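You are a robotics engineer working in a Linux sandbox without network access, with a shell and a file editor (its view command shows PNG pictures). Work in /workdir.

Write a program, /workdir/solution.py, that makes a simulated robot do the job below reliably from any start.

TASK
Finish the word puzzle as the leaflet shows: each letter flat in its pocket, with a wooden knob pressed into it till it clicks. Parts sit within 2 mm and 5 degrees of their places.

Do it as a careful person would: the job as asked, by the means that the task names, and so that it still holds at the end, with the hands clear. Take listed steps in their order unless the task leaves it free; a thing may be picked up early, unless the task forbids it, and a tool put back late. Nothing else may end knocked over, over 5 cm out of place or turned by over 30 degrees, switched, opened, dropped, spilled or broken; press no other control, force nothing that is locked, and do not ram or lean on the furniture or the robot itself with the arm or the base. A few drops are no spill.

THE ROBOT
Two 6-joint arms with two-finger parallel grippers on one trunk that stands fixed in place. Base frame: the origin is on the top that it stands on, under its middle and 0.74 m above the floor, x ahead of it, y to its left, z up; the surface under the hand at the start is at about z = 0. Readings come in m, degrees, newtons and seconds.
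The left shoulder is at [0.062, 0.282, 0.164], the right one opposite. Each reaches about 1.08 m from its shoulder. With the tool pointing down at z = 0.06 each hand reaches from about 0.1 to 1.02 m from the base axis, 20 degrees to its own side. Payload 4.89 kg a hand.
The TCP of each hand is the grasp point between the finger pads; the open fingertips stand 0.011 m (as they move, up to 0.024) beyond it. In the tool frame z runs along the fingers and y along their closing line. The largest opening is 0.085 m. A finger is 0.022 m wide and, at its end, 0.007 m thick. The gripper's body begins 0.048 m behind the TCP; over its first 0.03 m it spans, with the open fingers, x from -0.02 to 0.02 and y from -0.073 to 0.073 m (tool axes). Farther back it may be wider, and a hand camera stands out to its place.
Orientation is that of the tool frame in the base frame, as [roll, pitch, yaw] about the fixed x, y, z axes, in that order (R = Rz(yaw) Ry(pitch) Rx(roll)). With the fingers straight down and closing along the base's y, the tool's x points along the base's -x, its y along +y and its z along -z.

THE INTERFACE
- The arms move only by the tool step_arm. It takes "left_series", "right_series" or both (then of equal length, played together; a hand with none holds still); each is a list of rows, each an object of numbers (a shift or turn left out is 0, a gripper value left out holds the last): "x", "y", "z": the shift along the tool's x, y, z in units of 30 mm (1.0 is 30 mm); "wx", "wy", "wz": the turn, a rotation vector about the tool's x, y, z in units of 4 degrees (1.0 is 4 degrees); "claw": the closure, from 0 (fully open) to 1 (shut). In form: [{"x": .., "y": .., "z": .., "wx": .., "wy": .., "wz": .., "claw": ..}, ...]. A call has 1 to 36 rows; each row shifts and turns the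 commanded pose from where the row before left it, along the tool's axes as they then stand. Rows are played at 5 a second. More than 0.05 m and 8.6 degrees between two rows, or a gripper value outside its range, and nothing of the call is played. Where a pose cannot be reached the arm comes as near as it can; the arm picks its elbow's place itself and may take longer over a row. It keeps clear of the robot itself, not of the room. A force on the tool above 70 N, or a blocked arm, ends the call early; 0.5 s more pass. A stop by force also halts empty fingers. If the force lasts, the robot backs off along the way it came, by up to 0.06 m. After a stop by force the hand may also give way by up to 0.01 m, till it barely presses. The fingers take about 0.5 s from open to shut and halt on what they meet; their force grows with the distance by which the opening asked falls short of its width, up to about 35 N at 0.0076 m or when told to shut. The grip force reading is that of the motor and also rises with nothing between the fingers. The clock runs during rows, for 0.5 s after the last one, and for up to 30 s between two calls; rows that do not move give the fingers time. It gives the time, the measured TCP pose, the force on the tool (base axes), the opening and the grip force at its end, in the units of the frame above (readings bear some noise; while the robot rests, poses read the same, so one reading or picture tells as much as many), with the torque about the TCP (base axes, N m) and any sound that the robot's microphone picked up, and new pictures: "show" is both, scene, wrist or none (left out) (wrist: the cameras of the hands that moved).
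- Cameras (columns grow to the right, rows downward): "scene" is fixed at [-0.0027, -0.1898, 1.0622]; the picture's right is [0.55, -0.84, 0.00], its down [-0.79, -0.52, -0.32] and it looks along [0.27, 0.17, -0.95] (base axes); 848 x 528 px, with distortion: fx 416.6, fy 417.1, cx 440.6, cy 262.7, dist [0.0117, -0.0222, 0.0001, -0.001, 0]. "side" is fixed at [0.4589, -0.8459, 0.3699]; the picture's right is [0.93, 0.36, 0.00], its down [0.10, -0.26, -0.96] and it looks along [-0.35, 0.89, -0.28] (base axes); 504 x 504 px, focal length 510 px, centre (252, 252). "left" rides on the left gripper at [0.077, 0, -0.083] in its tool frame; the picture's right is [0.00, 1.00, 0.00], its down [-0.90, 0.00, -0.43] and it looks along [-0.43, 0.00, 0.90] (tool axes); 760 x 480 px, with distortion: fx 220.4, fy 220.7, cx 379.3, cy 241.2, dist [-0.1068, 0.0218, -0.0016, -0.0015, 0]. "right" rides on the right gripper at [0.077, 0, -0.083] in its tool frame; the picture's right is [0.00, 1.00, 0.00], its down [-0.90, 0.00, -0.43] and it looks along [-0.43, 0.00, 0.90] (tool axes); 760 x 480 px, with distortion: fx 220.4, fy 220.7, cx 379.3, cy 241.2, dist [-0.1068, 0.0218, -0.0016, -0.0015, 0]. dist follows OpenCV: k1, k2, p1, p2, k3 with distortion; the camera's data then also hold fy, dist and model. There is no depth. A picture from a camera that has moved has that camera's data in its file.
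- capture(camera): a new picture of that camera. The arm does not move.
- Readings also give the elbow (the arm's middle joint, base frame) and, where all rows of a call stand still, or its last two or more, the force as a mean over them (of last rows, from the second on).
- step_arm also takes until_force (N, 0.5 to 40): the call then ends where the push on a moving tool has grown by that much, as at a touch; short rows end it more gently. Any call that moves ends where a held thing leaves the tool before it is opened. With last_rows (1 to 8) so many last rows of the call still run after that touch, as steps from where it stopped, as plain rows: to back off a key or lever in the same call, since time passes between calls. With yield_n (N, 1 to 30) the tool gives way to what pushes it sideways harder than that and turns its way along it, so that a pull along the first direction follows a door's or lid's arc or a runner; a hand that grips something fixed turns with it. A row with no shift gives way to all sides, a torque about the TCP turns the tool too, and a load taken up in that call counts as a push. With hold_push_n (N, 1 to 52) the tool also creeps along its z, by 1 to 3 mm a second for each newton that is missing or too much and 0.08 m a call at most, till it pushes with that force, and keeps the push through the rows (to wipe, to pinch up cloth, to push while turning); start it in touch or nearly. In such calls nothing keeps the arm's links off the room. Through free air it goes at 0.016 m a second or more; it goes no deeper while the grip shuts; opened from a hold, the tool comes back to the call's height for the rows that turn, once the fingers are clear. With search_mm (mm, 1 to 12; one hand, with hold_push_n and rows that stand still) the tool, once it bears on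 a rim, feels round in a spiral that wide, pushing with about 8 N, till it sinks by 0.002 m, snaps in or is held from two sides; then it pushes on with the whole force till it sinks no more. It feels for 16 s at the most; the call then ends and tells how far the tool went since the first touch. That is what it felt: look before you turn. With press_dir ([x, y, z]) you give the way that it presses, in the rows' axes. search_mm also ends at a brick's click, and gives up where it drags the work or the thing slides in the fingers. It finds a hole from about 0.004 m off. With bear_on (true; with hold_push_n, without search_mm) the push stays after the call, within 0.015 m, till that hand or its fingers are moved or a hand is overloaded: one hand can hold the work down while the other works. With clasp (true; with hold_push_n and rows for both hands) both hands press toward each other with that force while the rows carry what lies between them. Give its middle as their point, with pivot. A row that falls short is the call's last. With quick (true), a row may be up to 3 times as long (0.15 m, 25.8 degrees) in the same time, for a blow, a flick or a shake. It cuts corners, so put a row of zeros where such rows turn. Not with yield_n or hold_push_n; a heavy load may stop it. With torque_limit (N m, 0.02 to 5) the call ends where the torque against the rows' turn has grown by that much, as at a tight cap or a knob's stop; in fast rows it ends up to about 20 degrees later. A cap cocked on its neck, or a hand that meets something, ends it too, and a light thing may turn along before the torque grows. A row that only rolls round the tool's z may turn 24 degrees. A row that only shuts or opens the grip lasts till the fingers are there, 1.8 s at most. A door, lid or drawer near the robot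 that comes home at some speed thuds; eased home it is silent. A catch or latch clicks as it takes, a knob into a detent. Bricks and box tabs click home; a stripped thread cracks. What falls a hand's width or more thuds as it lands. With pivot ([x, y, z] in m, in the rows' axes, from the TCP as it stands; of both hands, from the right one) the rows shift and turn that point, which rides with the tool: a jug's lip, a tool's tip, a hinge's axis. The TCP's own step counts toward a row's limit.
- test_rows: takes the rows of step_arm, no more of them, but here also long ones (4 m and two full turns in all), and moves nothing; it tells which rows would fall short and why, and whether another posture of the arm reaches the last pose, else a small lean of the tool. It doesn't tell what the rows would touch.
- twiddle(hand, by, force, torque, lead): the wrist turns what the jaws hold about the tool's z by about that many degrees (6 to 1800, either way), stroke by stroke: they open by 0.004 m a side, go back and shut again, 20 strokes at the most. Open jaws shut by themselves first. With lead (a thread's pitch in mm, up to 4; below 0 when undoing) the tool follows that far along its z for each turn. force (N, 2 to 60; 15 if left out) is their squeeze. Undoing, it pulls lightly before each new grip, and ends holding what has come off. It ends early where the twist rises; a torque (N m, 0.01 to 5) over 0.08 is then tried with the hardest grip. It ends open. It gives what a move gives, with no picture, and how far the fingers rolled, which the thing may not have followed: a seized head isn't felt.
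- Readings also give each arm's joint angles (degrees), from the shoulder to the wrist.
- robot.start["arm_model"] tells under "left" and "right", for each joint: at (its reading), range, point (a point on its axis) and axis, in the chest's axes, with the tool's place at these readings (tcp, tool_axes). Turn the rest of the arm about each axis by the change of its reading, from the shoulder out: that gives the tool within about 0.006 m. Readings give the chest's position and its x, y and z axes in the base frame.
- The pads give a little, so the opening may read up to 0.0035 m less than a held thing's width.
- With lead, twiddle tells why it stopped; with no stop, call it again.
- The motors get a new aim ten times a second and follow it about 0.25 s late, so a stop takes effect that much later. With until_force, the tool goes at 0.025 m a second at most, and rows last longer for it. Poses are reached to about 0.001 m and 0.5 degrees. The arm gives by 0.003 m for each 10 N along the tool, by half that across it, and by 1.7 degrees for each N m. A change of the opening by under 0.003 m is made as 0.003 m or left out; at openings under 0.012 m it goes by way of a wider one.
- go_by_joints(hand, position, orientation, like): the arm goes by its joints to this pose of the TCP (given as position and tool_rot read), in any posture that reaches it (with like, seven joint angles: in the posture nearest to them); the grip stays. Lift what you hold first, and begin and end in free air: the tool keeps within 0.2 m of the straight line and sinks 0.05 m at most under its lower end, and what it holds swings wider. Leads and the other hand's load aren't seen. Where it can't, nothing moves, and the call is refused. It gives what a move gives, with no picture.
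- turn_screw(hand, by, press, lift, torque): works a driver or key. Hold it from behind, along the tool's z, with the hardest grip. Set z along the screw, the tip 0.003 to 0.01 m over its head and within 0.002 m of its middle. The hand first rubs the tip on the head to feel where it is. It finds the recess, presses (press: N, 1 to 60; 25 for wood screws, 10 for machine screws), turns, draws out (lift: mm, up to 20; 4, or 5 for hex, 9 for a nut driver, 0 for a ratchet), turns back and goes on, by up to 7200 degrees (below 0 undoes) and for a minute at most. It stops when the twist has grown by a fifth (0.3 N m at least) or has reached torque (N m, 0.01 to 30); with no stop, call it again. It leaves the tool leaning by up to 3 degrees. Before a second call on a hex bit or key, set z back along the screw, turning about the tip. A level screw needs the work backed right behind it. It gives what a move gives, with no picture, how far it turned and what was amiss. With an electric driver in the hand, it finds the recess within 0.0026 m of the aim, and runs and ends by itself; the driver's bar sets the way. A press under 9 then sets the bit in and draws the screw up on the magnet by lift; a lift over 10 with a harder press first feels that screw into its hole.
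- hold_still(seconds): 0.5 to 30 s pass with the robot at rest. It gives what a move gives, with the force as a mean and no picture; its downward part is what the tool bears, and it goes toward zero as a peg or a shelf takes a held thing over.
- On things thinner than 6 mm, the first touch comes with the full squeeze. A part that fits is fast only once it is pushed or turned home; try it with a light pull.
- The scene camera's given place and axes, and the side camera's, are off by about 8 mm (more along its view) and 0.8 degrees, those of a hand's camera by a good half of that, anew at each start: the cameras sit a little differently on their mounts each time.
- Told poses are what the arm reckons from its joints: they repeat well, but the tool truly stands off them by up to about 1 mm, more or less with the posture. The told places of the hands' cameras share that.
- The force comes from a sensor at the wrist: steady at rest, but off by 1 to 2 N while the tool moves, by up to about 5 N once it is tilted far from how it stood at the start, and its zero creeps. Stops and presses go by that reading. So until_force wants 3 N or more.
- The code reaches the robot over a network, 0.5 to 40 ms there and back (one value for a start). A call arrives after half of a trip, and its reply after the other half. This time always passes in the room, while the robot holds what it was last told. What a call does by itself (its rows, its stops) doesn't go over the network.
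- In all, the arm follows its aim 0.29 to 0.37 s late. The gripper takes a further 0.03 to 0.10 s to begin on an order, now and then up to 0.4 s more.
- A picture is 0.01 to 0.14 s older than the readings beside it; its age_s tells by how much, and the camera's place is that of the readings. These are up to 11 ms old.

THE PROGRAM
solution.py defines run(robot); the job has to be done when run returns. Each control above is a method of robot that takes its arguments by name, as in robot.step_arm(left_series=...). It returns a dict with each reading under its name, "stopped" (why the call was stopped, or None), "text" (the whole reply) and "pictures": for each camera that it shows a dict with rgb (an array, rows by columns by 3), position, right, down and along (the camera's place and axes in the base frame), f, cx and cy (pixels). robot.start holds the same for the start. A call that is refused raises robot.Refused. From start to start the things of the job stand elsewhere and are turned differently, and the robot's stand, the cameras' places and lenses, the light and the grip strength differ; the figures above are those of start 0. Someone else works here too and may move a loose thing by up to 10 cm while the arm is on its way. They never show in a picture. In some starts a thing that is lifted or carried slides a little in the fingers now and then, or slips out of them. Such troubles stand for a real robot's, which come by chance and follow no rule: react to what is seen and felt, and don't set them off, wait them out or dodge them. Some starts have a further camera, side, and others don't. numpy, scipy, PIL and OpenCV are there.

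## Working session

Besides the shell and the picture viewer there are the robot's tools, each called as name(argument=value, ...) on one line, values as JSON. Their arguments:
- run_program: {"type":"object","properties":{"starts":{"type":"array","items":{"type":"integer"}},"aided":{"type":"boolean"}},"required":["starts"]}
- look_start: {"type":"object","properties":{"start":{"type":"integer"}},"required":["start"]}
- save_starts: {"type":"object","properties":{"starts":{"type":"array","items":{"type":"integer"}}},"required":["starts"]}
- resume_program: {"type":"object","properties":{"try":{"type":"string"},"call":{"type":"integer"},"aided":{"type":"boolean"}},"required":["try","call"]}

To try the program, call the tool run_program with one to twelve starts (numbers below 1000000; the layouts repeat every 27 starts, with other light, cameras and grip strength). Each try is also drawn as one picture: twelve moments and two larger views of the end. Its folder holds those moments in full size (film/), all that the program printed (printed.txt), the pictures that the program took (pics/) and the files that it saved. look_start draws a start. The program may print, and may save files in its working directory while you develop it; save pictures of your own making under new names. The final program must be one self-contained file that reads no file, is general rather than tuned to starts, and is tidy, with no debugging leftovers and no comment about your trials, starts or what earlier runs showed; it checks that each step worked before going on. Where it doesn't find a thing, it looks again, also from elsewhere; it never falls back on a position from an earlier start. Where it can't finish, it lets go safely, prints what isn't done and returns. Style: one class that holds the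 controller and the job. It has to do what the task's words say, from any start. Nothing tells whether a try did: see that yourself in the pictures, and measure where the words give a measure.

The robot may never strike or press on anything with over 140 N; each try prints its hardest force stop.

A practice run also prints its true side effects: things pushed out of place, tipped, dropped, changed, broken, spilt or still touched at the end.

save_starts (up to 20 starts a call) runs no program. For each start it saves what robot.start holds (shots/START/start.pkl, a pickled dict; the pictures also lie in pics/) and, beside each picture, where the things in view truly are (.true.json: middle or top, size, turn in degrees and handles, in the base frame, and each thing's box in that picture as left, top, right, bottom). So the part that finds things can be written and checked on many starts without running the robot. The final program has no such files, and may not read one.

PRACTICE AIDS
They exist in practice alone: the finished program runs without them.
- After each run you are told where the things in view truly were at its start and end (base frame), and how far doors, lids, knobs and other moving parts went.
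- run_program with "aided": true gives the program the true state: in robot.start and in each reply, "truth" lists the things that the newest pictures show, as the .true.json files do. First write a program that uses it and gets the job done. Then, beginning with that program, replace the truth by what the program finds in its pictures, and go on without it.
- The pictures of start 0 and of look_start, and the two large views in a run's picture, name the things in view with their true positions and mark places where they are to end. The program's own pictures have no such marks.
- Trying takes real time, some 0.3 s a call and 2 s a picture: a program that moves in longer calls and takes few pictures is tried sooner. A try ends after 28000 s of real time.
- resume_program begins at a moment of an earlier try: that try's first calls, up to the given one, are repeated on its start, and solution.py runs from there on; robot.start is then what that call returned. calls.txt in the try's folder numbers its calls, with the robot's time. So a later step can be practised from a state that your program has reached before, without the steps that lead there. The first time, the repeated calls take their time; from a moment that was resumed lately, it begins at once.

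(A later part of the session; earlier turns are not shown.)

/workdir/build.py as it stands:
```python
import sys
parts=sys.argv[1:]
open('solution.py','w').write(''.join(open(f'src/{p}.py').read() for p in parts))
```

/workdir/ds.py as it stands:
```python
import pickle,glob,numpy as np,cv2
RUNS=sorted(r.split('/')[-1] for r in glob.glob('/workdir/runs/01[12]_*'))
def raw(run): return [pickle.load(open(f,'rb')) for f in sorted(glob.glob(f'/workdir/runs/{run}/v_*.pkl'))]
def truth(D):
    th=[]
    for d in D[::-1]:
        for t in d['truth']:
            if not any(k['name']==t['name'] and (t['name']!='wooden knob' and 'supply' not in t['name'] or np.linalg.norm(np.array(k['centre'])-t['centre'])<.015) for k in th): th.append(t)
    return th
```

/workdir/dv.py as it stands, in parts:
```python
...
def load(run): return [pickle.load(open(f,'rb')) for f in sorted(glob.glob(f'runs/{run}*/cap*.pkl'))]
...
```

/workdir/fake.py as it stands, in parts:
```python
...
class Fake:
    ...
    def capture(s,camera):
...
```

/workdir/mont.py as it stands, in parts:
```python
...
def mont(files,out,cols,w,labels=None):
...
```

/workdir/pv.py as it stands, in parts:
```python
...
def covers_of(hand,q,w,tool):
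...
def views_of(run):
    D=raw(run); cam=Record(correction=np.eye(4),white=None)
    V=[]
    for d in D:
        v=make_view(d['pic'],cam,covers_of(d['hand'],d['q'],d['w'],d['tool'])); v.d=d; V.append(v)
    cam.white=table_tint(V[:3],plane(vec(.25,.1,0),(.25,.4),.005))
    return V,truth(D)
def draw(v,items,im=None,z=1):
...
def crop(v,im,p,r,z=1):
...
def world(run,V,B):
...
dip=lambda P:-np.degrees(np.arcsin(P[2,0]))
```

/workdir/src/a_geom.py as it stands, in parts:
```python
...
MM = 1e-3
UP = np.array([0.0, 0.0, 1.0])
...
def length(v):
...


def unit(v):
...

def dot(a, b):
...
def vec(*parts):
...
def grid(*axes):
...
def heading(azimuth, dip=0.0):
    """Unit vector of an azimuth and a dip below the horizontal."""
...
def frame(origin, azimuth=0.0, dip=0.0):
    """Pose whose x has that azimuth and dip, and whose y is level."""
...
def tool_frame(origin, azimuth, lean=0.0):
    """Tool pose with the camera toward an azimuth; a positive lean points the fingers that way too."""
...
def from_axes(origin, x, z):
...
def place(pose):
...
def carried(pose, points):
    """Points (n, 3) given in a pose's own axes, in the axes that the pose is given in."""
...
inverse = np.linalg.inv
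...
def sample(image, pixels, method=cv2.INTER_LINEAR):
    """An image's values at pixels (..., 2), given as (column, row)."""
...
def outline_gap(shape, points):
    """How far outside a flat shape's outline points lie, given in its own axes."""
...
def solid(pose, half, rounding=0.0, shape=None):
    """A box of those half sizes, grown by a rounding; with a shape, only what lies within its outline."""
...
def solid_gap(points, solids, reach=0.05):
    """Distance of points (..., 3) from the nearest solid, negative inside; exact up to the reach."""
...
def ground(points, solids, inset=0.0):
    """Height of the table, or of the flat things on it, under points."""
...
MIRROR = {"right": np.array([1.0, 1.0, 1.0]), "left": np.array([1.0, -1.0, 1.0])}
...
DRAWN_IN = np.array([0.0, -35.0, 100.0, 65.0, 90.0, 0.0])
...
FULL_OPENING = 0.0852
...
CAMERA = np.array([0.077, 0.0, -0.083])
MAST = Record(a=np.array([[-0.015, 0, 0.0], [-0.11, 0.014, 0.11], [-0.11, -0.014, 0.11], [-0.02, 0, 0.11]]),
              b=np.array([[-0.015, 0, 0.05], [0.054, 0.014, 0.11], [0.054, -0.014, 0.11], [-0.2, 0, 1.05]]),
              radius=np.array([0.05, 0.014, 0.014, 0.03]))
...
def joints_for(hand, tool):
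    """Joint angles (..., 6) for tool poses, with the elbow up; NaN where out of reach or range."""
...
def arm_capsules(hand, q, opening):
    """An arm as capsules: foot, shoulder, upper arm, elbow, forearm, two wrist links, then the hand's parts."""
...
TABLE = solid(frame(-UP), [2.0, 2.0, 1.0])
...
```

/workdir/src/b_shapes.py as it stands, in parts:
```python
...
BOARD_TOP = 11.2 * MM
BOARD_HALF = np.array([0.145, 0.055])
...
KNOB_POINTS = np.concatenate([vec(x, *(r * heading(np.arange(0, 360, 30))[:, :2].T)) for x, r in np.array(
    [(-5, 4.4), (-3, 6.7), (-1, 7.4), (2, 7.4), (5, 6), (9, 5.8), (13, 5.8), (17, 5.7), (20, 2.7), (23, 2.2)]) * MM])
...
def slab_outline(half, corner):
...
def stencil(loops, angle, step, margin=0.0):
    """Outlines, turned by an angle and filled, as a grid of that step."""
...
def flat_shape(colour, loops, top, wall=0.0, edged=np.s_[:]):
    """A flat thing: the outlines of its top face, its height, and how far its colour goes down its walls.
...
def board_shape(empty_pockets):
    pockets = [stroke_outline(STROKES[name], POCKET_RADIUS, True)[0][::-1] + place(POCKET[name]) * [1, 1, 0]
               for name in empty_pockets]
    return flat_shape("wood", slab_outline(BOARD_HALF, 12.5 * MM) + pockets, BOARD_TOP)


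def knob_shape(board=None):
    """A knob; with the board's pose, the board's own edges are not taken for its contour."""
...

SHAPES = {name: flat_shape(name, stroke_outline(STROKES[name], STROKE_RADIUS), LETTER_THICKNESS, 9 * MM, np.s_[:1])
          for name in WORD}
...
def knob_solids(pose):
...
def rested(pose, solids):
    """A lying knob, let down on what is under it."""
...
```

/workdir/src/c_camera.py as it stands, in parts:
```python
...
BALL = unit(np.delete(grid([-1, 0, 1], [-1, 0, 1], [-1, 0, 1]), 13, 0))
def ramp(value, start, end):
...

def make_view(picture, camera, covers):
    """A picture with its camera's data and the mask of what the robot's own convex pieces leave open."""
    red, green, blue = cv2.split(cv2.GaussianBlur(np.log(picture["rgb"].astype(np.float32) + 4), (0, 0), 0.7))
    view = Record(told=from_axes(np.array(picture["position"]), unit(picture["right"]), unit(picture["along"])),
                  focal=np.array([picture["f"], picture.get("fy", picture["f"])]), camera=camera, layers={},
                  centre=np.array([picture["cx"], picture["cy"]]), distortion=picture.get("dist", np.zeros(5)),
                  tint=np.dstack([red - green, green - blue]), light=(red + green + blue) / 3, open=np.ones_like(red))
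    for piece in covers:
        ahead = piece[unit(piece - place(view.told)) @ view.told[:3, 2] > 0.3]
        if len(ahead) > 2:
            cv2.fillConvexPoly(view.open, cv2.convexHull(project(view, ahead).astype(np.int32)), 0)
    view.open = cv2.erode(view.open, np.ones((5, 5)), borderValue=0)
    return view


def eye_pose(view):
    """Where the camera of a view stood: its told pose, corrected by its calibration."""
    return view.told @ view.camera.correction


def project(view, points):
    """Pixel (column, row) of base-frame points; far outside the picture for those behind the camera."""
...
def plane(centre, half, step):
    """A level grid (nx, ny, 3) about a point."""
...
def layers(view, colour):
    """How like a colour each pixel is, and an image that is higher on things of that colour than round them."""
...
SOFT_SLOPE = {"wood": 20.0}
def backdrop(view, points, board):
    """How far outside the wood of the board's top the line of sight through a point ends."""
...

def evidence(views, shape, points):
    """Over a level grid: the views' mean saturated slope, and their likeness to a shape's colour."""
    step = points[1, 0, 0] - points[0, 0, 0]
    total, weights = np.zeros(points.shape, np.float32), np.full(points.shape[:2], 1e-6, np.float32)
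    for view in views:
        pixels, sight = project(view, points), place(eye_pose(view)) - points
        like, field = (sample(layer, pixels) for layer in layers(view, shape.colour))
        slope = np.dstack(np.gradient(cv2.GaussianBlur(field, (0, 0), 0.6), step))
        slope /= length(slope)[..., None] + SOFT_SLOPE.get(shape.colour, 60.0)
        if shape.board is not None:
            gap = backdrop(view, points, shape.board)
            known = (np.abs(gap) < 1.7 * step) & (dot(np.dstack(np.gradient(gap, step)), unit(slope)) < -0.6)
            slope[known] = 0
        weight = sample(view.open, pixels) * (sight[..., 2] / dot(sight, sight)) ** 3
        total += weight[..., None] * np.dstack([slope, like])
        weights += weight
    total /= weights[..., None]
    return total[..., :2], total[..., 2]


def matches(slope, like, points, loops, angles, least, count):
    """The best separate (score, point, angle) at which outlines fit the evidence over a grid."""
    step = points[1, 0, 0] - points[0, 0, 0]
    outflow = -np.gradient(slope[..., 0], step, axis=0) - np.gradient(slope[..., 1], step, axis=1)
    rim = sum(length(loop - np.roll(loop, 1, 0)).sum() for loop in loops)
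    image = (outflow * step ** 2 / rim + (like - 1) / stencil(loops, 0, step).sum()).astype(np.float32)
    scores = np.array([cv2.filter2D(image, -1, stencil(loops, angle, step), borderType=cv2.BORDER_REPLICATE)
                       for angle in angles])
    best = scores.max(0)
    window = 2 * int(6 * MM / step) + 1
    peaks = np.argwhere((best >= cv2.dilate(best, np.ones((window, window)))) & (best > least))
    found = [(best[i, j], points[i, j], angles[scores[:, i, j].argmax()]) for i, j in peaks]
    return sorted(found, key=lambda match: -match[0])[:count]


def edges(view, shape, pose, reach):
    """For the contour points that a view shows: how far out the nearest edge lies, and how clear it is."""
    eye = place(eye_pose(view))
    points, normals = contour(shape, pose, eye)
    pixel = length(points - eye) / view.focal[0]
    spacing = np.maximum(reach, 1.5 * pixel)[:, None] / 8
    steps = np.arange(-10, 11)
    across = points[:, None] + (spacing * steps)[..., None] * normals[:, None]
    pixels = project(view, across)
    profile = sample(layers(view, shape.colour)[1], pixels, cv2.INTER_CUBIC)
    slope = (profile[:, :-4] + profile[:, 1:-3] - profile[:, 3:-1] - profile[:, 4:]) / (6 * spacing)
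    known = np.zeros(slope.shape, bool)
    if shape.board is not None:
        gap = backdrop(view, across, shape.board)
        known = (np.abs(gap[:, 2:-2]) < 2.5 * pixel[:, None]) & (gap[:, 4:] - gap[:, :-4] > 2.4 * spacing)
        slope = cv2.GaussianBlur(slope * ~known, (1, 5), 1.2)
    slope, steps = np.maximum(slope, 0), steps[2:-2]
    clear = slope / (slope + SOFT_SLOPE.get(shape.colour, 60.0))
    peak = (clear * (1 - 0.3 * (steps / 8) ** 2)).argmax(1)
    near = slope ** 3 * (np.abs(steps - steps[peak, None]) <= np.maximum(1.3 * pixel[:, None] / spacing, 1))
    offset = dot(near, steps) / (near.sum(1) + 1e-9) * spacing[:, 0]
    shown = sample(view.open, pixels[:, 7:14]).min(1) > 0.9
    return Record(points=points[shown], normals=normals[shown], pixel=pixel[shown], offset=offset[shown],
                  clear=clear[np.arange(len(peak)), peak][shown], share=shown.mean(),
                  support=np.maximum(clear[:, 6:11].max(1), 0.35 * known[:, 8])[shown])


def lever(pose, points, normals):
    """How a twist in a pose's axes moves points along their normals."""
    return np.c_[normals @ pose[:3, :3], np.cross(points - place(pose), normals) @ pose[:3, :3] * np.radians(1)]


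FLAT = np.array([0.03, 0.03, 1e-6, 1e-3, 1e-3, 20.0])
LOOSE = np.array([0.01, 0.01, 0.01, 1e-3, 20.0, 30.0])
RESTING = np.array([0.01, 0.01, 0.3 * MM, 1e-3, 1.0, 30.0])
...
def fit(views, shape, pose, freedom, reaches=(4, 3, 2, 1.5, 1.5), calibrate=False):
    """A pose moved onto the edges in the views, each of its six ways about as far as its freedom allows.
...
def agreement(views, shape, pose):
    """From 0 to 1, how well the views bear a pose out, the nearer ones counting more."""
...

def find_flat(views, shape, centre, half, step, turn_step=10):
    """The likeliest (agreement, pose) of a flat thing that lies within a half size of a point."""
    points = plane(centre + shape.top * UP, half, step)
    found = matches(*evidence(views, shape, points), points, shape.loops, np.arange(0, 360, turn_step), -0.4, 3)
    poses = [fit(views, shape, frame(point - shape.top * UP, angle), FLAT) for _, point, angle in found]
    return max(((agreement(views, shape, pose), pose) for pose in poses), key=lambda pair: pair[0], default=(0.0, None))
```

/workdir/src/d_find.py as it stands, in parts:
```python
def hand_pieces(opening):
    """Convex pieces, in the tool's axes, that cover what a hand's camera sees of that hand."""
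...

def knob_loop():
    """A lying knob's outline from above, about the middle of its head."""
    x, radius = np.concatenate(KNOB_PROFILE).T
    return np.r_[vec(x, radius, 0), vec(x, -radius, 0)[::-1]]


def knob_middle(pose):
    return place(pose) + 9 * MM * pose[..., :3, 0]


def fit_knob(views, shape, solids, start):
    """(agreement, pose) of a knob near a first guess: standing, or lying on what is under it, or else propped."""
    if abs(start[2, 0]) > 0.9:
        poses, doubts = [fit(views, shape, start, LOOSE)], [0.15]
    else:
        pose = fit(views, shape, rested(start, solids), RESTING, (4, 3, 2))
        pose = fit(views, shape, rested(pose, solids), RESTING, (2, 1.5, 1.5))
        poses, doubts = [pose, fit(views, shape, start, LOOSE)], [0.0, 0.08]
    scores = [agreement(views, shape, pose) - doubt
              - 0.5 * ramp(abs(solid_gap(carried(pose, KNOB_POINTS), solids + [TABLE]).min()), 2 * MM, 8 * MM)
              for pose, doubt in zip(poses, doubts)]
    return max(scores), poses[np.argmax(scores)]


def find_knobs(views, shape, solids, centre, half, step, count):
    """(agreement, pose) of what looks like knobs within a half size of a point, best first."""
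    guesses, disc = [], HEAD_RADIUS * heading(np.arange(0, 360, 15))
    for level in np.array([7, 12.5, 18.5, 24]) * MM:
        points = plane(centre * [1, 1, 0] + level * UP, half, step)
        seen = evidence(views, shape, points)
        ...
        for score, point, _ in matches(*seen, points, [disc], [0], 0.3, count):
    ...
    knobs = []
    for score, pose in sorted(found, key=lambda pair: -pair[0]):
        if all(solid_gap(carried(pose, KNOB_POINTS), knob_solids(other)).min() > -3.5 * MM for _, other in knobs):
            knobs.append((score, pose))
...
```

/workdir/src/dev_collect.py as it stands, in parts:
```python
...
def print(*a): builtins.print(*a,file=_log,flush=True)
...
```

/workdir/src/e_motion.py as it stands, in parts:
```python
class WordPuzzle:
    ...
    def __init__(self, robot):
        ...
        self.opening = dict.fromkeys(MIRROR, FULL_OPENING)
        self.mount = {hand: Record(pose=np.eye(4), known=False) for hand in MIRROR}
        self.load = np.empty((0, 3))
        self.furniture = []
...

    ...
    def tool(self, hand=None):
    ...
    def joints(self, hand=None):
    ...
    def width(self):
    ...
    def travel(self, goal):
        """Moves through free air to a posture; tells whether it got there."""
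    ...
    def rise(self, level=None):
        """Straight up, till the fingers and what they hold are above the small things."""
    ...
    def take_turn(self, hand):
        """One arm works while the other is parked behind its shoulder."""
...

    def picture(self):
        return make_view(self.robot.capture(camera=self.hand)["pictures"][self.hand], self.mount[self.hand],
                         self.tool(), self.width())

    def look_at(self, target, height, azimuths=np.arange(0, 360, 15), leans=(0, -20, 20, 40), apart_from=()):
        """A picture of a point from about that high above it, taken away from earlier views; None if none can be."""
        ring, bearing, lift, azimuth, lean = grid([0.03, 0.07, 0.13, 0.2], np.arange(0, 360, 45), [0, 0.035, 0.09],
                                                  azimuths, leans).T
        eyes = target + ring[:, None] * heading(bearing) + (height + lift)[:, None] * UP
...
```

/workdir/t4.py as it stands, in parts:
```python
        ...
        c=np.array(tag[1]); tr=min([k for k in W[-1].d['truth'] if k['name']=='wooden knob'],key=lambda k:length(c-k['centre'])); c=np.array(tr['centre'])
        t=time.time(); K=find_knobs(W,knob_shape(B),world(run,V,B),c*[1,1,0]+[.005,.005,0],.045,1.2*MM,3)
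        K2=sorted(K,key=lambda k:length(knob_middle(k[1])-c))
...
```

```bash
cd /workdir && sed -i 's/9 \* MM, np.s_\[:1\])/9 * MM, np.s_[-1:])/' src/b_shapes.py && python - <<'EOF'
s=open('/workdir/src/d_find.py').read()
s=s.replace("if all(solid_gap(carried(pose, KNOB_POINTS), knob_solids(other)).min() > -3.5 * MM for _, other in knobs):","axis = carried(pose, vec([0, 7, 14], 0, 0) * MM)\n        if all(solid_gap(axis, knob_solids(other)).min() > 2 * MM for _, other in knobs):")
open('/workdir/src/d_find.py','w').write(s)
EOF
cat > t8.py <<'EOF'
from pv import *
import sys
C=pickle.load(open('cal.pkl','rb'))
ims=[];labs=[]
for run in RUNS:
    if run[9:] not in ('5','9','14','19','21'): continue
    V,T=views_of(run); V[0].camera.correction,B=C[run]; S=world(run,V,B); sh=knob_shape(B)
    c=[np.array(k['centre']) for k in T if k['name']=='wooden knob' and k['centre'][2]>.012][0]
    W=[v for v in V if v.d['tag'][0]=='wooden knob' and length(np.array(v.d['tag'][1])-c)<.01]
    a,P=max((fit_knob(W+V[3:8],sh,S,frame(c-.009*heading(y,15),y,15)) for y in range(0,360,20)),key=lambda k:k[0])
    print(run,round(a,2),(knob_middle(P)-c)*1e3,dip(P).round(),[round(agreement([v],sh,P),2) for v in V[3:8]+W])
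    for v in V[3:8]+W[:1]:
        f=layers(v,'wood')[1]; u=project(v,c).astype(int); m=f[u[1],u[0]]
        im=cv2.cvtColor(np.clip(170+(f-m)*250,0,255).astype(np.uint8),cv2.COLOR_GRAY2BGR)
        ims.append(crop(v,draw(v,[(sh,P)],im,z=4),c,40,4)); labs.append(run[9:])
mont(ims,'v/a.png',6,320,labs)
EOF
python t8.py
```

```text
012_start14 0.7 [-0.48 -0.68 -0.35] 8.0 [np.float64(0.68), np.float64(0.65), np.float64(0.67), np.float64(0.84), np.float64(0.62), np.float64(0.67), np.float64(0.78)]
012_start19 0.59 [-0.05 -0.67  0.04] 7.0 [0.0, np.float64(0.48), np.float64(0.41), np.float64(0.54), 0.0, np.float64(0.6), np.float64(0.69)]
012_start21 0.65 [-0.37  1.19 -0.01] 29.0 [np.float64(0.62), np.float64(0.61), np.float64(0.64), np.float64(0.74), np.float64(0.62), np.float64(0.71), np.float64(0.64)]
012_start5 0.6 [-0.05 -0.52 -0.31] 8.0 [np.float64(0.5), np.float64(0.47), np.float64(0.53), np.float64(0.5), np.float64(0.71), np.float64(0.85), np.float64(0.51)]
012_start9 0.61 [ 0.13 -0.81 -0.48] 9.0 [np.float64(0.61), np.float64(0.65), np.float64(0.59), np.float64(0.43), np.float64(0.5), np.float64(0.63), np.float64(0.66)]
```

View /workdir/v/a.png

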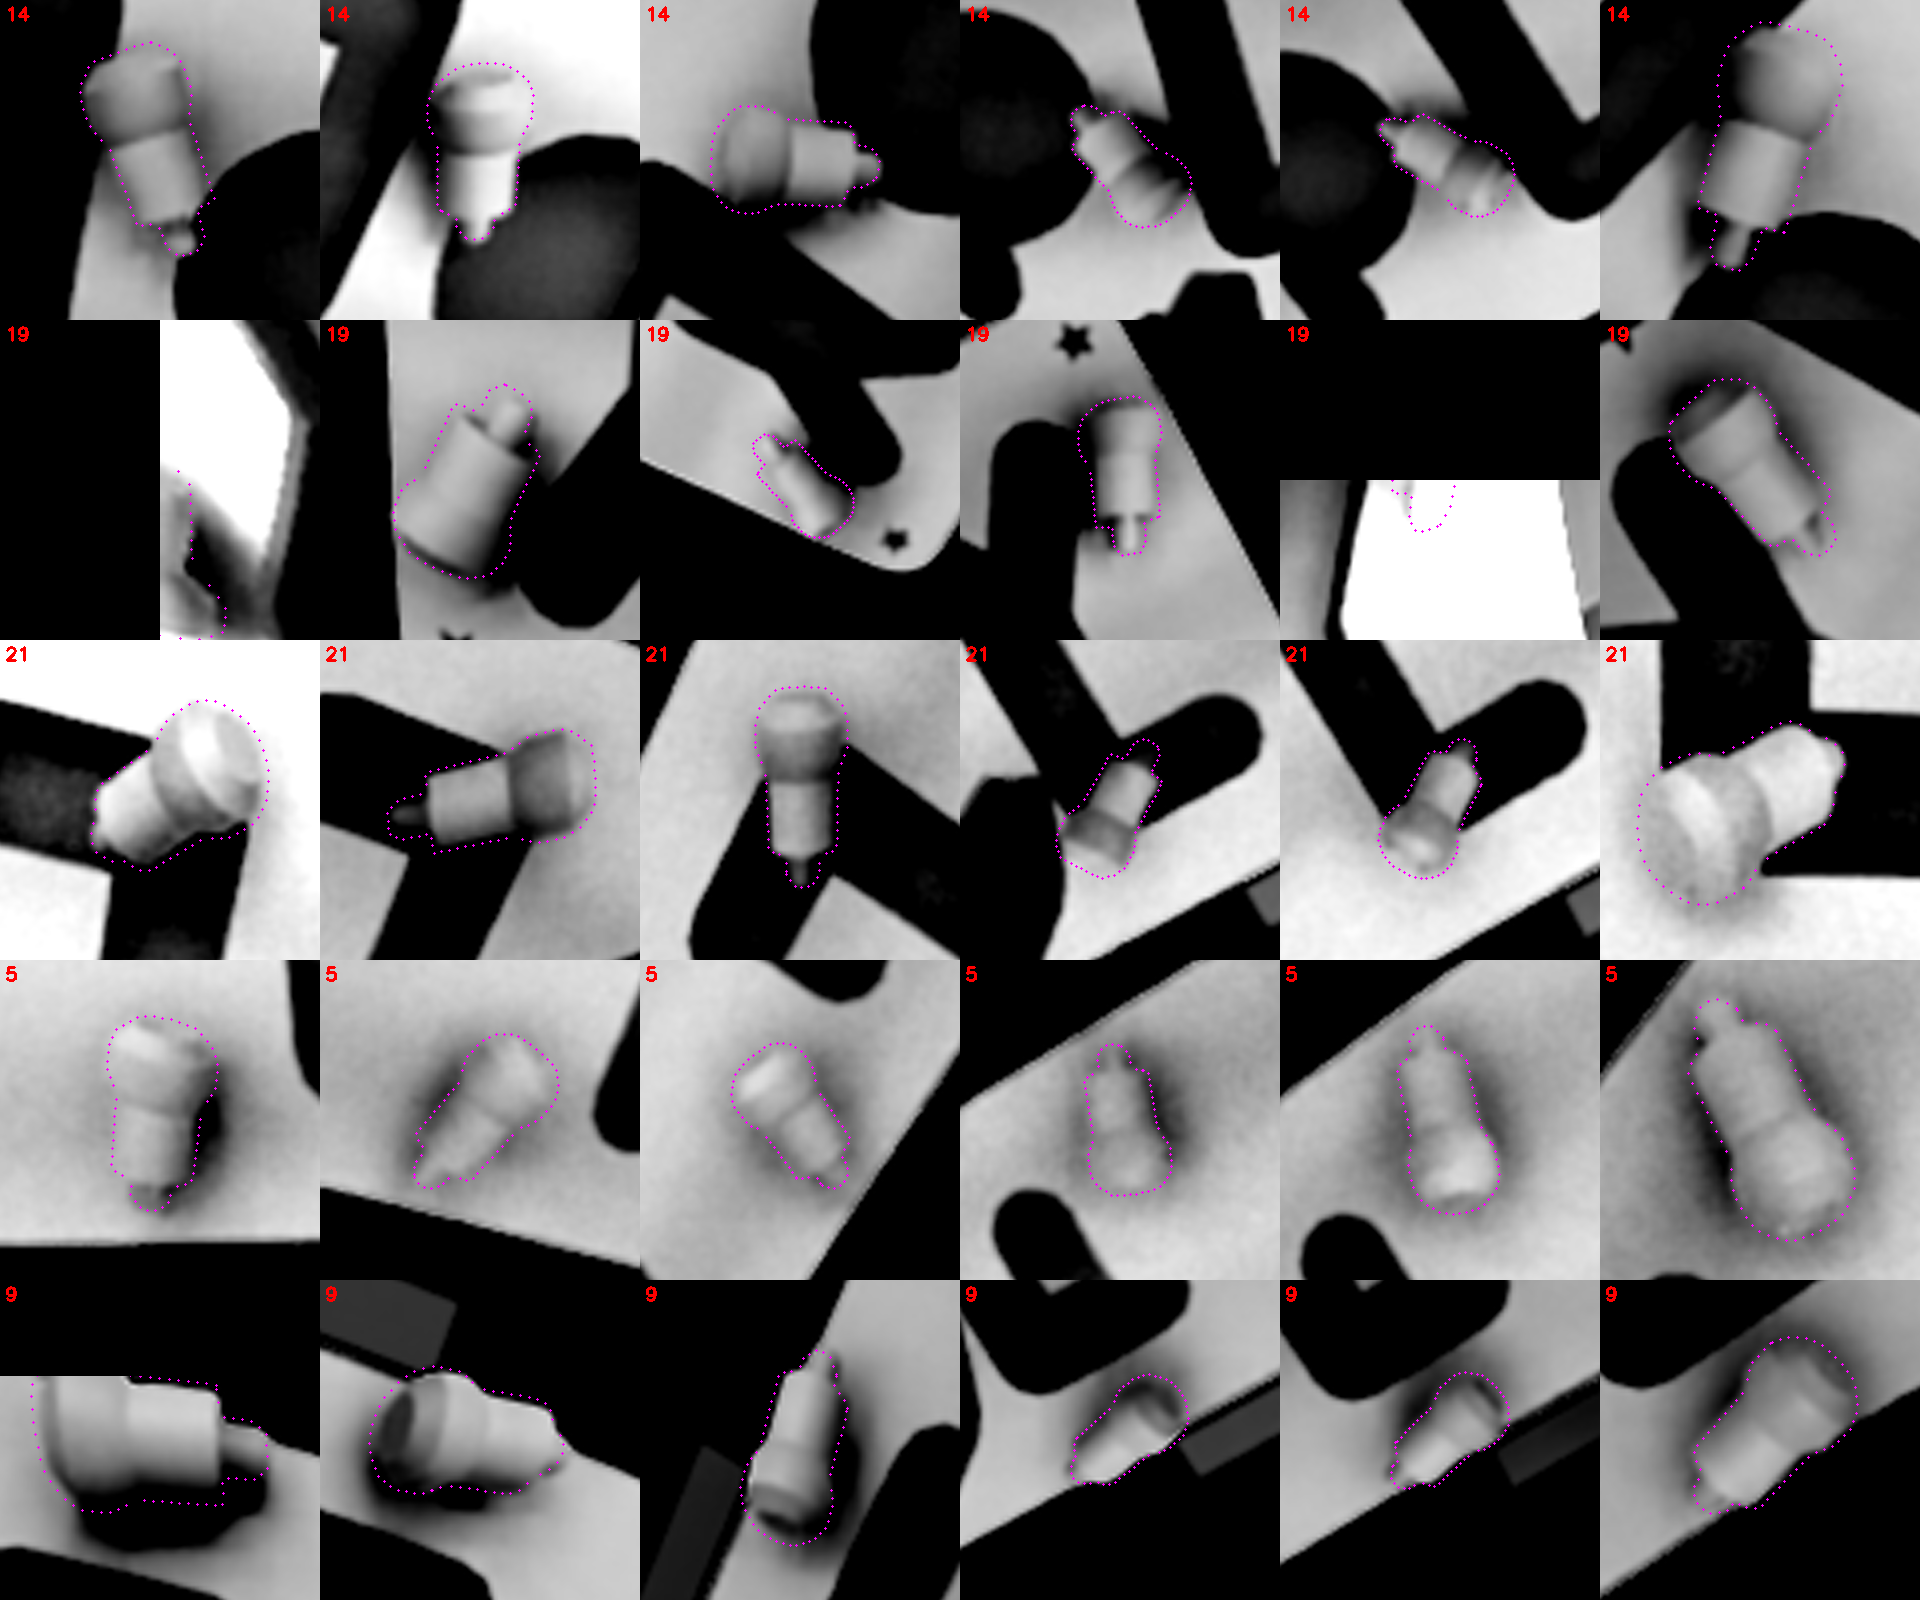

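```bash
cd /workdir && python - <<'EOF'
s=open('src/b_shapes.py').read()
s=s.replace('''    return flat_shape("wood", slab_outline(BOARD_HALF, 12.5 * MM) + pockets, BOARD_TOP)
''','''    stars = [(corner + 3.3 * heading(np.arange(0, 360, 30))) * MM for corner in grid([-134, 134], [-43, 43], [0])]
    return flat_shape("wood", slab_outline(BOARD_HALF, 12.5 * MM) + pockets + stars, BOARD_TOP, edged=np.s_[:-4])
''')
open('src/b_shapes.py','w').write(s)
s=open('src/c_camera.py').read()
old=s[s.index("def evidence("):s.index("def matches(")]
new='''def evidence(views, measure, points):
    """The mean over views of measure(view, pixels) on a level grid, the nearer and steeper views counting more."""
    total, weights = 0.0, 1e-6
    for view in views:
        pixels, sight = project(view, points), place(eye_pose(view)) - points
        weight = (sample(view.open, pixels) * (sight[..., 2] / dot(sight, sight)) ** 3)[..., None]
        total, weights = total + weight * measure(view, pixels), weights + weight
    return np.float32(total / weights)


def saturated_slope(values, step, soft):
    slope = np.dstack(np.gradient(cv2.GaussianBlur(values, (0, 0), 0.6), step))
    return slope / (length(slope)[..., None] + soft)


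'''
s=s.replace(old,new)
old=s[s.index("def matches("):s.index("def edges(")]
new='''def peaks(scores, spacing, least, count):
    """Indices of the highest cells of a grid that top all those within a spacing."""
    window = np.ones((2 * int(spacing) + 1,) * 2)
    cells = np.argwhere((scores >= cv2.dilate(scores, window)) & (scores > least))
    return sorted(map(tuple, cells), key=lambda cell: -scores[cell])[:count]


'''
s=s.replace(old,new)
old=s[s.index("    known = np.zeros(slope.shape, bool)"):s.index("def lever(")]
new='''    usable = np.ones(slope.shape, bool)
    if shape.board is not None:
        gap = backdrop(view, across, shape.board)
        inward, gap = gap[:, :-4] - gap[:, 4:] > 1.2 * spacing, gap[:, 2:-2] / pixel[:, None]
        usable = (np.abs(gap) > 3.3) | inward
        slope = cv2.GaussianBlur(slope * usable, (1, 5), 1.2)
        slope = np.where(gap < -3.3, np.abs(slope), slope * usable)
    slope, steps = np.maximum(slope, 0), steps[2:-2]
    clear = slope / (slope + SOFT_SLOPE.get(shape.colour, 60.0))
    peak = (clear * (1 - 0.3 * (steps / 8) ** 2)).argmax(1)
    near = slope ** 3 * (np.abs(steps - steps[peak, None]) <= np.maximum(1.3 * pixel[:, None] / spacing, 1))
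    offset = dot(near, steps) / (near.sum(1) + 1e-9) * spacing[:, 0]
    shown = (sample(view.open, pixels[:, 7:14]).min(1) > 0.9) & usable[:, 8]
    return Record(points=points[shown], normals=normals[shown], pixel=pixel[shown], offset=offset[shown],
                  clear=clear[np.arange(len(peak)), peak][shown], support=clear[shown, 6:11].max(1), share=shown.mean())


'''
s=s.replace(old,new)
old=s[s.index("def find_flat("):]
new='''def find_flat(views, shape, centre, half, step, turn_step=10):
    """The likeliest (agreement, pose) of a flat thing that lies within a half size of a point."""
    def measure(view, pixels):
        like, field = (sample(layer, pixels) for layer in layers(view, shape.colour))
        return np.dstack([saturated_slope(field, step, 60.0), like])

    points, angles = plane(centre + shape.top * UP, half, step), np.arange(0, 360, turn_step)
    slope_x, slope_y, like = cv2.split(evidence(views, measure, points))
    rim = sum(length(loop - np.roll(loop, 1, 0)).sum() for loop in shape.loops)
    image = (like - 1) / stencil(shape.loops, 0, step).sum()
    image -= (np.gradient(slope_x, axis=0) + np.gradient(slope_y, axis=1)) * step / rim
    scores = np.array([cv2.filter2D(image, -1, stencil(shape.loops, angle, step), borderType=cv2.BORDER_REPLICATE)
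                       for angle in angles])
    poses = [fit(views, shape, frame(points[i, j] - shape.top * UP, angles[scores[:, i, j].argmax()]), FLAT)
             for i, j in peaks(scores.max(0), 6 * MM / step, -0.4, 3)]
    return max(((agreement(views, shape, pose), pose) for pose in poses), key=lambda pair: pair[0], default=(0.0, None))
'''
s=s.replace(old,new)
open('src/c_camera.py','w').write(s)
s=open('src/d_find.py').read()
s=s.replace(s[s.index("def knob_loop("):s.index("def knob_middle(")],"")
old=s[s.index("def fit_knob("):]
new='''def knob_spots(views, board, centre, half, step, count):
    """(strength, point) of the wood-coloured spots with edges that the board does not account for, best first."""
    def measure(view, pixels):
        like, field = (sample(layer, pixels) for layer in layers(view, "wood"))
        blur = np.maximum(length(points - place(eye_pose(view))) / view.focal[0], step)
        apart = np.abs(backdrop(view, points, board)) > 2.5 * blur
        edged = ramp(length(saturated_slope(field, step, 30.0)), 0.25, 0.75) * cv2.GaussianBlur(like, (0, 0), 1.0)
        return np.dstack([edged * apart, apart])

    points = plane(centre * [1, 1, 0], half, step)
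    points[..., 2] = cv2.GaussianBlur(BOARD_TOP * (outline_gap(SHAPES["base"], carried(inverse(board), points)) < 0),
                                      (0, 0), 4 * MM / step) + 7 * MM
    edged, apart = cv2.split(cv2.GaussianBlur(evidence(views, measure, points), (0, 0), 5.5 * MM / step))
    strength = edged / (apart + 0.2)
    return [(strength[cell], points[cell]) for cell in peaks(strength, 9 * MM / step, 0.06, count)]


def fit_knob(views, shape, solids, spot):
    """(agreement, pose) of a knob at a spot: lying on what is under it, or else propped up or standing."""
    def rated(pose, doubt=0.0):
        afloat = abs(solid_gap(carried(pose, KNOB_POINTS), solids + [TABLE]).min())
        return agreement(views, shape, pose) - doubt - 0.5 * ramp(afloat, 2 * MM, 8 * MM), pose

    def lying(pose, reaches):
        return fit(views, shape, rested(pose, solids), RESTING, reaches)

    guesses = [lying(frame(spot - 7 * MM * heading(angle), angle), (6, 4, 3)) for angle in range(0, 360, 30)]
    guesses.sort(key=lambda pose: -rated(pose)[0])
    found = [rated(lying(lying(pose, (3, 2)), (2, 1.5, 1.5))) for pose in guesses[:3]]
    found += [rated(fit(views, shape, pose, LOOSE), 0.06) for pose in guesses[:3]]
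    floor = spot * [1, 1, 0] + ground(spot[None], solids) * UP
    found += [rated(fit(views, shape, frame(floor + height * UP, 0, dip), LOOSE), 0.1)
              for height, dip in ((5 * MM, -90), (19 * MM, 90))]
    return max(found, key=lambda pair: pair[0])


def same_knob(pose, other):
    return solid_gap(carried(pose, vec([0, 7, 14], 0, 0) * MM), knob_solids(other)).min() < 2 * MM


def find_knobs(views, board, solids, centre, half, step, count):
    """(agreement, pose) of what looks like knobs within a half size of a point, best first."""
    found = [fit_knob(views, knob_shape(board), solids, spot) for _, spot in knob_spots(views, board, centre, half, step, count)]
    knobs = []
    for score, pose in sorted(found, key=lambda pair: -pair[0]):
        if not any(same_knob(pose, other) for _, other in knobs):
            knobs.append((score, pose))
    return knobs
'''
open('src/d_find.py','w').write(s.replace(old,new))
EOF
sed -i 's/knob_shape(B),world/B,world/' t4.py
cat > t6.py <<'EOF'
from pv import *
import sys
C=pickle.load(open('cal.pkl','rb'))
for run in RUNS:
    V,T=views_of(run); V[0].camera.correction,B=C[run]; t=time.time()
    tk=[np.array(k['centre']) for k in T if k['name']=='wooden knob']
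    near=[c for c in tk if (np.abs(c-place(B))[:2]<(.075,.165)).all()]
    f=lambda p:(f"*{d*1e3:.0f}" if (d:=min(length((p-c)[:2]) for c in tk))<.013 else '')
    S=knob_spots(V[3:8],B,place(B),(.075,.165),1.2*MM,6)
    K=find_knobs(V[3:8],B,world(run,V,B),place(B),(.075,.165),1.2*MM,4)
    print(run[9:],len(near),' '.join(f"{a:.2f}"+f(p) for a,p in S),'|',' '.join(f"{a:.2f}"+f(knob_middle(P)) for a,P in K),f't{time.time()-t:.1f}')
EOF
python t1.py | cut -c1-60 | head -4; (python t4.py > /tmp/o4 & python t6.py; wait);  awk '{ if ($2!="z6" && $2!="z7" || $3 < "a=0.9") print }' /tmp/o4
```

```text
0 survey 0.93 [ 3.02 -0.37] -90.1 t0.4 | 0.97 [ 1.28 -0.68] 
11 survey 0.81 [-2.08  4.42] -90.3 t0.4 | 0.97 [ 0.08 -0.3 ]
18 survey 0.92 [-4.86 -6.69] -90.2 t0.4 | 0.97 [-0.58 -0.04]
8 survey 0.90 [-6.71  1.03] -89.8 t0.4 | 0.98 [-1.15 -0.08] 
0 2 0.58*2 0.57*3 0.18 0.15 0.15 0.13 | 0.86*1 0.73*3 0.26 0.23 t3.6
11 1 0.49*6 0.15 0.12 0.12 0.11 0.09 | 0.98*1 0.24 0.23 0.23 t3.5
18 1 0.54*5 0.12 0.12 0.11 0.10 0.10 | 0.83*1 0.22 0.19 0.18 t3.5
8 0 0.15 0.15 0.14 0.12 0.11 0.11 | 0.26 0.25 0.24 0.18 t3.5
13 2 0.72*8 0.54*6 0.16 0.13 0.12 0.11 | 0.97*1 0.83*3 0.21 0.18 t3.6
14 1 0.59*5 0.15 0.14 0.12 0.11 0.11 | 0.72*2 0.24 0.20 0.19 t3.5
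17 2 0.57*5 0.48*5 0.21 0.21 0.18 0.17 | 0.78*3 0.76*3 0.26 0.24 t3.7
19 1 0.64*10 0.17 0.15 0.15 0.14 0.13 | 0.62*8 0.23 0.22 0.20 t3.6
21 2 0.70*5 0.56*2 0.20 0.15 0.14 0.12 | 0.98*1 0.89*1 0.25 0.19 t3.7
22 0 0.18 0.16 0.16 0.14 0.12 0.11 | 0.26 0.22 0.22 0.22 t3.4
23 1 0.51*4 0.15 0.15 0.13 0.13 0.10 | 0.86*2 0.21 0.19 0.18 t3.4
26 1 0.51*8 0.15 0.15 0.14 0.13 0.12 | 0.83*1 0.23 0.22 0.19 t3.2
5 1 0.50*4 0.24 0.20 0.18 0.14 0.14 | 0.69*2 0.27 0.26 0.26 t3.2
57 0 0.19 0.18 0.17 0.15 0.14 0.14 | 0.25 0.24 0.22 0.20 t3.3
7 1 0.61*4 0.53*7 0.17 0.15 0.15 0.13 | 0.97*1 0.85*1 0.21 0.19 t3.3
9 1 0.68*6 0.16 0.14 0.13 0.13 0.09 | 0.76*4 0.21 0.20 0.19 t3.3
  0 z17 a=0.79 d=[ 4.  -4.2  0.9] dip 6.9 others ['0.38'] t1.1
  0 z13 a=0.90 d=[ 0.7 -1.1  0.2] dip 18.0 others ['0.34', '0.20'] t1.1
 11 z17 a=0.95 d=[ 0.8 -0.6  0.1] dip 12.7 others ['0.40'] t0.8
 18 z13 a=0.90 d=[-0.9 -0.5  0.1] dip -4.9 others ['0.20', '0.21'] t1.1
  8 z6 a=0.84 d=[-1.9  0.5  0.4] dip 7.0 others ['0.24', '0.10'] t1.1
 13 z18 a=0.78 d=[ 2.7 -0.5 -0.4] dip 7.6 others ['0.25', '0.98'] t1.1
 14 z18 a=0.71 d=[ 2.9 -0.9 -0.1] dip 6.9 others ['0.17', '0.21'] t1.1
 17 z18 a=0.87 d=[-0.1  1.7 -0.1] dip 6.8 others ['0.24', '0.20'] t1.2
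 19 z18 a=0.77 d=[ 4.2 -1.9 -0.3] dip 7.2 others ['0.28', '0.21'] t1.2
 21 z14 a=0.90 d=[-0.2  0.8 -0.7] dip 29.0 others ['0.33', '0.23'] t1.2
 21 z6 a=0.89 d=[ 0.1 -0.6  0.2] dip 7.5 others ['0.17', '0.21'] t1.2
 22 z17 a=0.96 d=[ 0.8 -0.2 -1.1] dip -7.8 others [] t0.4
 23 z17 a=0.97 d=[0.4 0.1 0.8] dip 6.5 others [] t0.4
 26 z14 a=0.88 d=[-0.7 -0.   0.1] dip -89.7 others ['0.16', '0.15'] t1.2
  5 z18 a=0.67 d=[ 5.3  4.3 -0. ] dip 6.9 others ['0.21', '0.25'] t1.1
  7 z17 a=0.75 d=[ 0.4 -0.7  0.7] dip 7.0 others ['0.26', '0.21'] t1.1
  9 z18 a=0.72 d=[ 1.9  1.7 -0.1] dip 7.0 others ['0.23', '0.17'] t1.0
```

```bash
cd /workdir && python - <<'EOF'
s=open('src/d_find.py').read()
old=s[s.index("    found = [rated(lying(lying(pose, (3, 2))"):s.index("    floor = spot")]
new='''    found = [rated(lying(lying(pose @ frame(vec(slide * MM, 0, 0)), (2, 2)), (1.5, 1.5)))
             for pose in guesses[:3] for slide in (-6, -3, 0, 3, 6)]
    found += [rated(fit(views, shape, pose, LOOSE), 0.06) for pose in guesses[:3]]
'''
open('src/d_find.py','w').write(s.replace(old,new))
EOF
(python t4.py > /tmp/o4 & python t6.py | cut -d'|' -f2 | paste -s -d'|'; wait);  awk '{ if ($2!="z6" && $2!="z7" || $3 < "a=0.9") print }' /tmp/o4
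```

```text
 0.86*1 0.73*8 0.27 0.26 t5.0| 0.98*1 0.24 0.24 0.24 t4.8| 0.82*1 0.23 0.21 0.18 t5.3| 0.27 0.26 0.26 0.19 t5.5| 0.97*1 0.83*2 0.21 0.19 t5.5| 0.72*2 0.24 0.22 0.21 t5.4| 0.79*3 0.76*3 0.27 0.25 t5.4| 0.63*8 0.24 0.24 0.22 t5.3| 0.98*1 0.89*1 0.28 0.19 t5.5| 0.25 0.24 0.23 0.22 t5.5| 0.86*2 0.23 0.21 0.19 t5.4| 0.83*1 0.24 0.22 0.22 t5.4| 0.69*2 0.29 0.29 0.27 t5.6| 0.25 0.25 0.24 0.23 t5.3| 0.97*1 0.85*1 0.23 0.21 t5.4| 0.74*4 0.22 0.21 0.20 t5.3
  0 z17 a=0.86 d=[ 1.  -1.1  0.4] dip 8.1 others ['0.38'] t1.7
  0 z13 a=0.91 d=[ 0.8 -1.   0. ] dip 11.8 others ['0.34', '0.22'] t1.6
 11 z17 a=0.96 d=[ 0.3 -0.9 -0.3] dip 11.8 others ['0.41'] t1.2
 18 z13 a=0.90 d=[-0.9 -0.5  0.1] dip -4.9 others ['0.22', '0.22'] t1.8
  8 z6 a=0.84 d=[-1.9  0.5  0.5] dip 7.2 others ['0.25', '0.13'] t1.8
 13 z18 a=0.80 d=[ 2.9  0.  -0.4] dip 7.7 others ['0.26', '0.98'] t1.7
 14 z18 a=0.74 d=[ 0.1 -2.  -0.1] dip 7.1 others ['0.24', '0.18'] t1.9
 17 z18 a=0.83 d=[-0.1  0.7 -0.4] dip 7.1 others ['0.24', '0.24'] t1.9
 19 z18 a=0.81 d=[ 0.4  0.5 -0.1] dip 6.8 others ['0.24', '0.31'] t1.9
 21 z14 a=0.90 d=[-0.1  0.8 -0.7] dip 29.1 others ['0.36', '0.24'] t1.8
 21 z6 a=0.89 d=[ 0.1 -0.8  0.1] dip 7.4 others ['0.17', '0.21'] t1.9
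 22 z17 a=0.98 d=[ 1.  -0.4 -1. ] dip 2.3 others [] t0.6
 23 z17 a=0.97 d=[0.4 0.1 0.8] dip 6.5 others [] t0.6
 26 z14 a=0.88 d=[-0.7 -0.   0.1] dip -89.7 others ['0.18', '0.16'] t1.9
  5 z18 a=0.69 d=[-2.3  3.8 -0. ] dip 6.5 others ['0.31', '0.22'] t1.9
  7 z17 a=0.86 d=[ 0.1 -1.   0.1] dip 1.3 others ['0.26', '0.27'] t1.8
  9 z18 a=0.72 d=[ 2.   1.6 -0. ] dip 6.7 others ['0.23', '0.21'] t1.8
```

```bash
cd /workdir
python - <<'EOF'
s=open('src/c_camera.py').read()
old=s[s.index("def make_view("):s.index("def eye_pose(")]
new='''def make_view(picture, camera):
    """A picture with its camera's data, and a mask of where it is open to the table."""
    red, green, blue = cv2.split(cv2.GaussianBlur(np.log(picture["rgb"].astype(np.float32) + 4), (0, 0), 0.7))
    return Record(told=from_axes(np.array(picture["position"]), unit(picture["right"]), unit(picture["along"])),
                  focal=np.array([picture["f"], picture.get("fy", picture["f"])]), camera=camera, layers={},
                  centre=np.array([picture["cx"], picture["cy"]]), distortion=picture.get("dist", np.zeros(5)),
                  tint=np.dstack([red - green, green - blue]), light=(red + green + blue) / 3,
                  open=np.pad(np.ones_like(red)[2:-2, 2:-2], 2))


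def cover(view, pieces):
    """Masks what convex pieces, each given by its corners, hide in a view."""
    mask, eye = np.ones_like(view.open), eye_pose(view)
    for piece in pieces:
        ahead = piece[unit(piece - place(eye)) @ eye[:3, 2] > 0.3]
        if len(ahead) > 2:
            cv2.fillConvexPoly(mask, cv2.convexHull(project(view, ahead).astype(np.int32)), 0)
    view.open *= cv2.erode(mask, np.ones((5, 5)))
    return view


def capsule_pieces(body, some):
    balls = np.linspace(body.a[some], body.b[some], 5, axis=1)[:, :, None] + body.radius[some, None, None, None] * BALL
    return list(np.concatenate([balls[:, :-1], balls[:, 1:]], 2).reshape(-1, 2 * len(BALL), 3))


def solid_pieces(body):
    corners = grid([0, 1], [0, 1], [-1, 2])
    return [carried(body.pose, (cell + corners * 2 / 3) * (body.half + body.rounding))
            for cell in grid([-1, -1 / 3, 1 / 3], [-1, -1 / 3, 1 / 3], [-1 / 3])]


'''
open('src/c_camera.py','w').write(s.replace(old,new))
s=open('pv.py').read()
s=s.replace("v=make_view(d['pic'],cam,covers_of(d['hand'],d['q'],d['w'],d['tool']))","v=cover(make_view(d['pic'],cam),covers_of(d['hand'],d['q'],d['w'],d['tool']))")
open('pv.py','w').write(s)

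s=open('src/e_motion.py').read()
s=s.replace('''        self.mount = {hand: Record(pose=np.eye(4), known=False) for hand in MIRROR}
''','''        self.cameras = {hand: Record(correction=np.eye(4), white=None, board=None) for hand in MIRROR}
''')
old=s[s.index("    def picture(self):"):s.index("    def look_at(")]
new='''    def picture(self):
        view = make_view(self.robot.capture(camera=self.hand)["pictures"][self.hand], self.cameras[self.hand])
        pieces = [carried(self.tool(), piece) for piece in hand_pieces(self.width())] + capsule_pieces(MAST, np.s_[:])
        for hand in MIRROR:
            pieces += capsule_pieces(arm_capsules(hand, self.joints(hand), FULL_OPENING), np.s_[:5])
        return cover(view, pieces)

'''
open('src/e_motion.py','w').write(s.replace(old,new))
EOF
cat > src/dev_collect2.py <<'EOF'

import pickle,builtins
_log=open('log.txt','w')
def print(*a): builtins.print(*a,file=_log,flush=True)
class Collect(WordPuzzle):
    n=0
    def picture(self):
        o=self.robot.capture(camera=self.hand)
        pickle.dump(dict(pic=o['pictures'][self.hand],tool=self.tool(),w=self.width(),hand=self.hand,tag=self.tag,truth=o['truth'],q=self.joints()),open(f'v_{self.n:03d}.pkl','wb')); self.n+=1
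        self.truth=o['truth']
        return make_view(o['pictures'][self.hand],self.cameras[self.hand])
def run(robot):
    c=Collect(robot)
    c.furniture=[solid(frame(np.array([.7,0,0])),[.3,1,.28])]
    for hand in ('right','left'):
        c.hand=hand; c.rise(.33)
        if hand=='right': print(c.travel(DRAWN_IN))
    c.take_turn('right')
    c.tag='survey'
    for x,y,z,az,lean in ((.2,-.17,.41,180,12),(.2,.08,.41,180,12),(.2,.31,.41,180,12),(.3,.31,.44,180,-30),(.33,.08,.46,180,-30),(.3,-.17,.44,180,-30)):
        T=tool_frame(np.array([x,y,z]),az,lean)@frame(-CAMERA); q=joints_for('right',T)
        print(q,c.travel(q)); c.picture()
EOF
python build.py a_geom b_shapes c_camera d_find e_motion dev_collect2 && python fake.py 1 && cat /tmp/f/log.txt
```

```text
cpu 0.10114479064941406cat: /tmp/f/log.txt: No such file or directory
```

```bash
cd /workdir && cat log.txt
```

```text
True
[ 22.83805962 -22.69771622 110.84770663  77.06648207  85.37140864
  22.38873028] True
[49.69650039  6.96866155 86.35450285 85.49468884 80.87670868 49.07094301] True
[61.2020543  40.21357091 39.32839389 73.69563997 79.50218697 60.66450249] True
[ 62.61891125  40.94488442  33.44018361  89.25551949 116.35832913
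  59.11819344] True
[ 48.99268885   8.23632867  79.40168684 108.38627921 112.16733831
  44.88493601] True
[ 24.36678544 -23.59016146 111.22642818 115.37711967 101.90492044
  21.4171655 ] True
```

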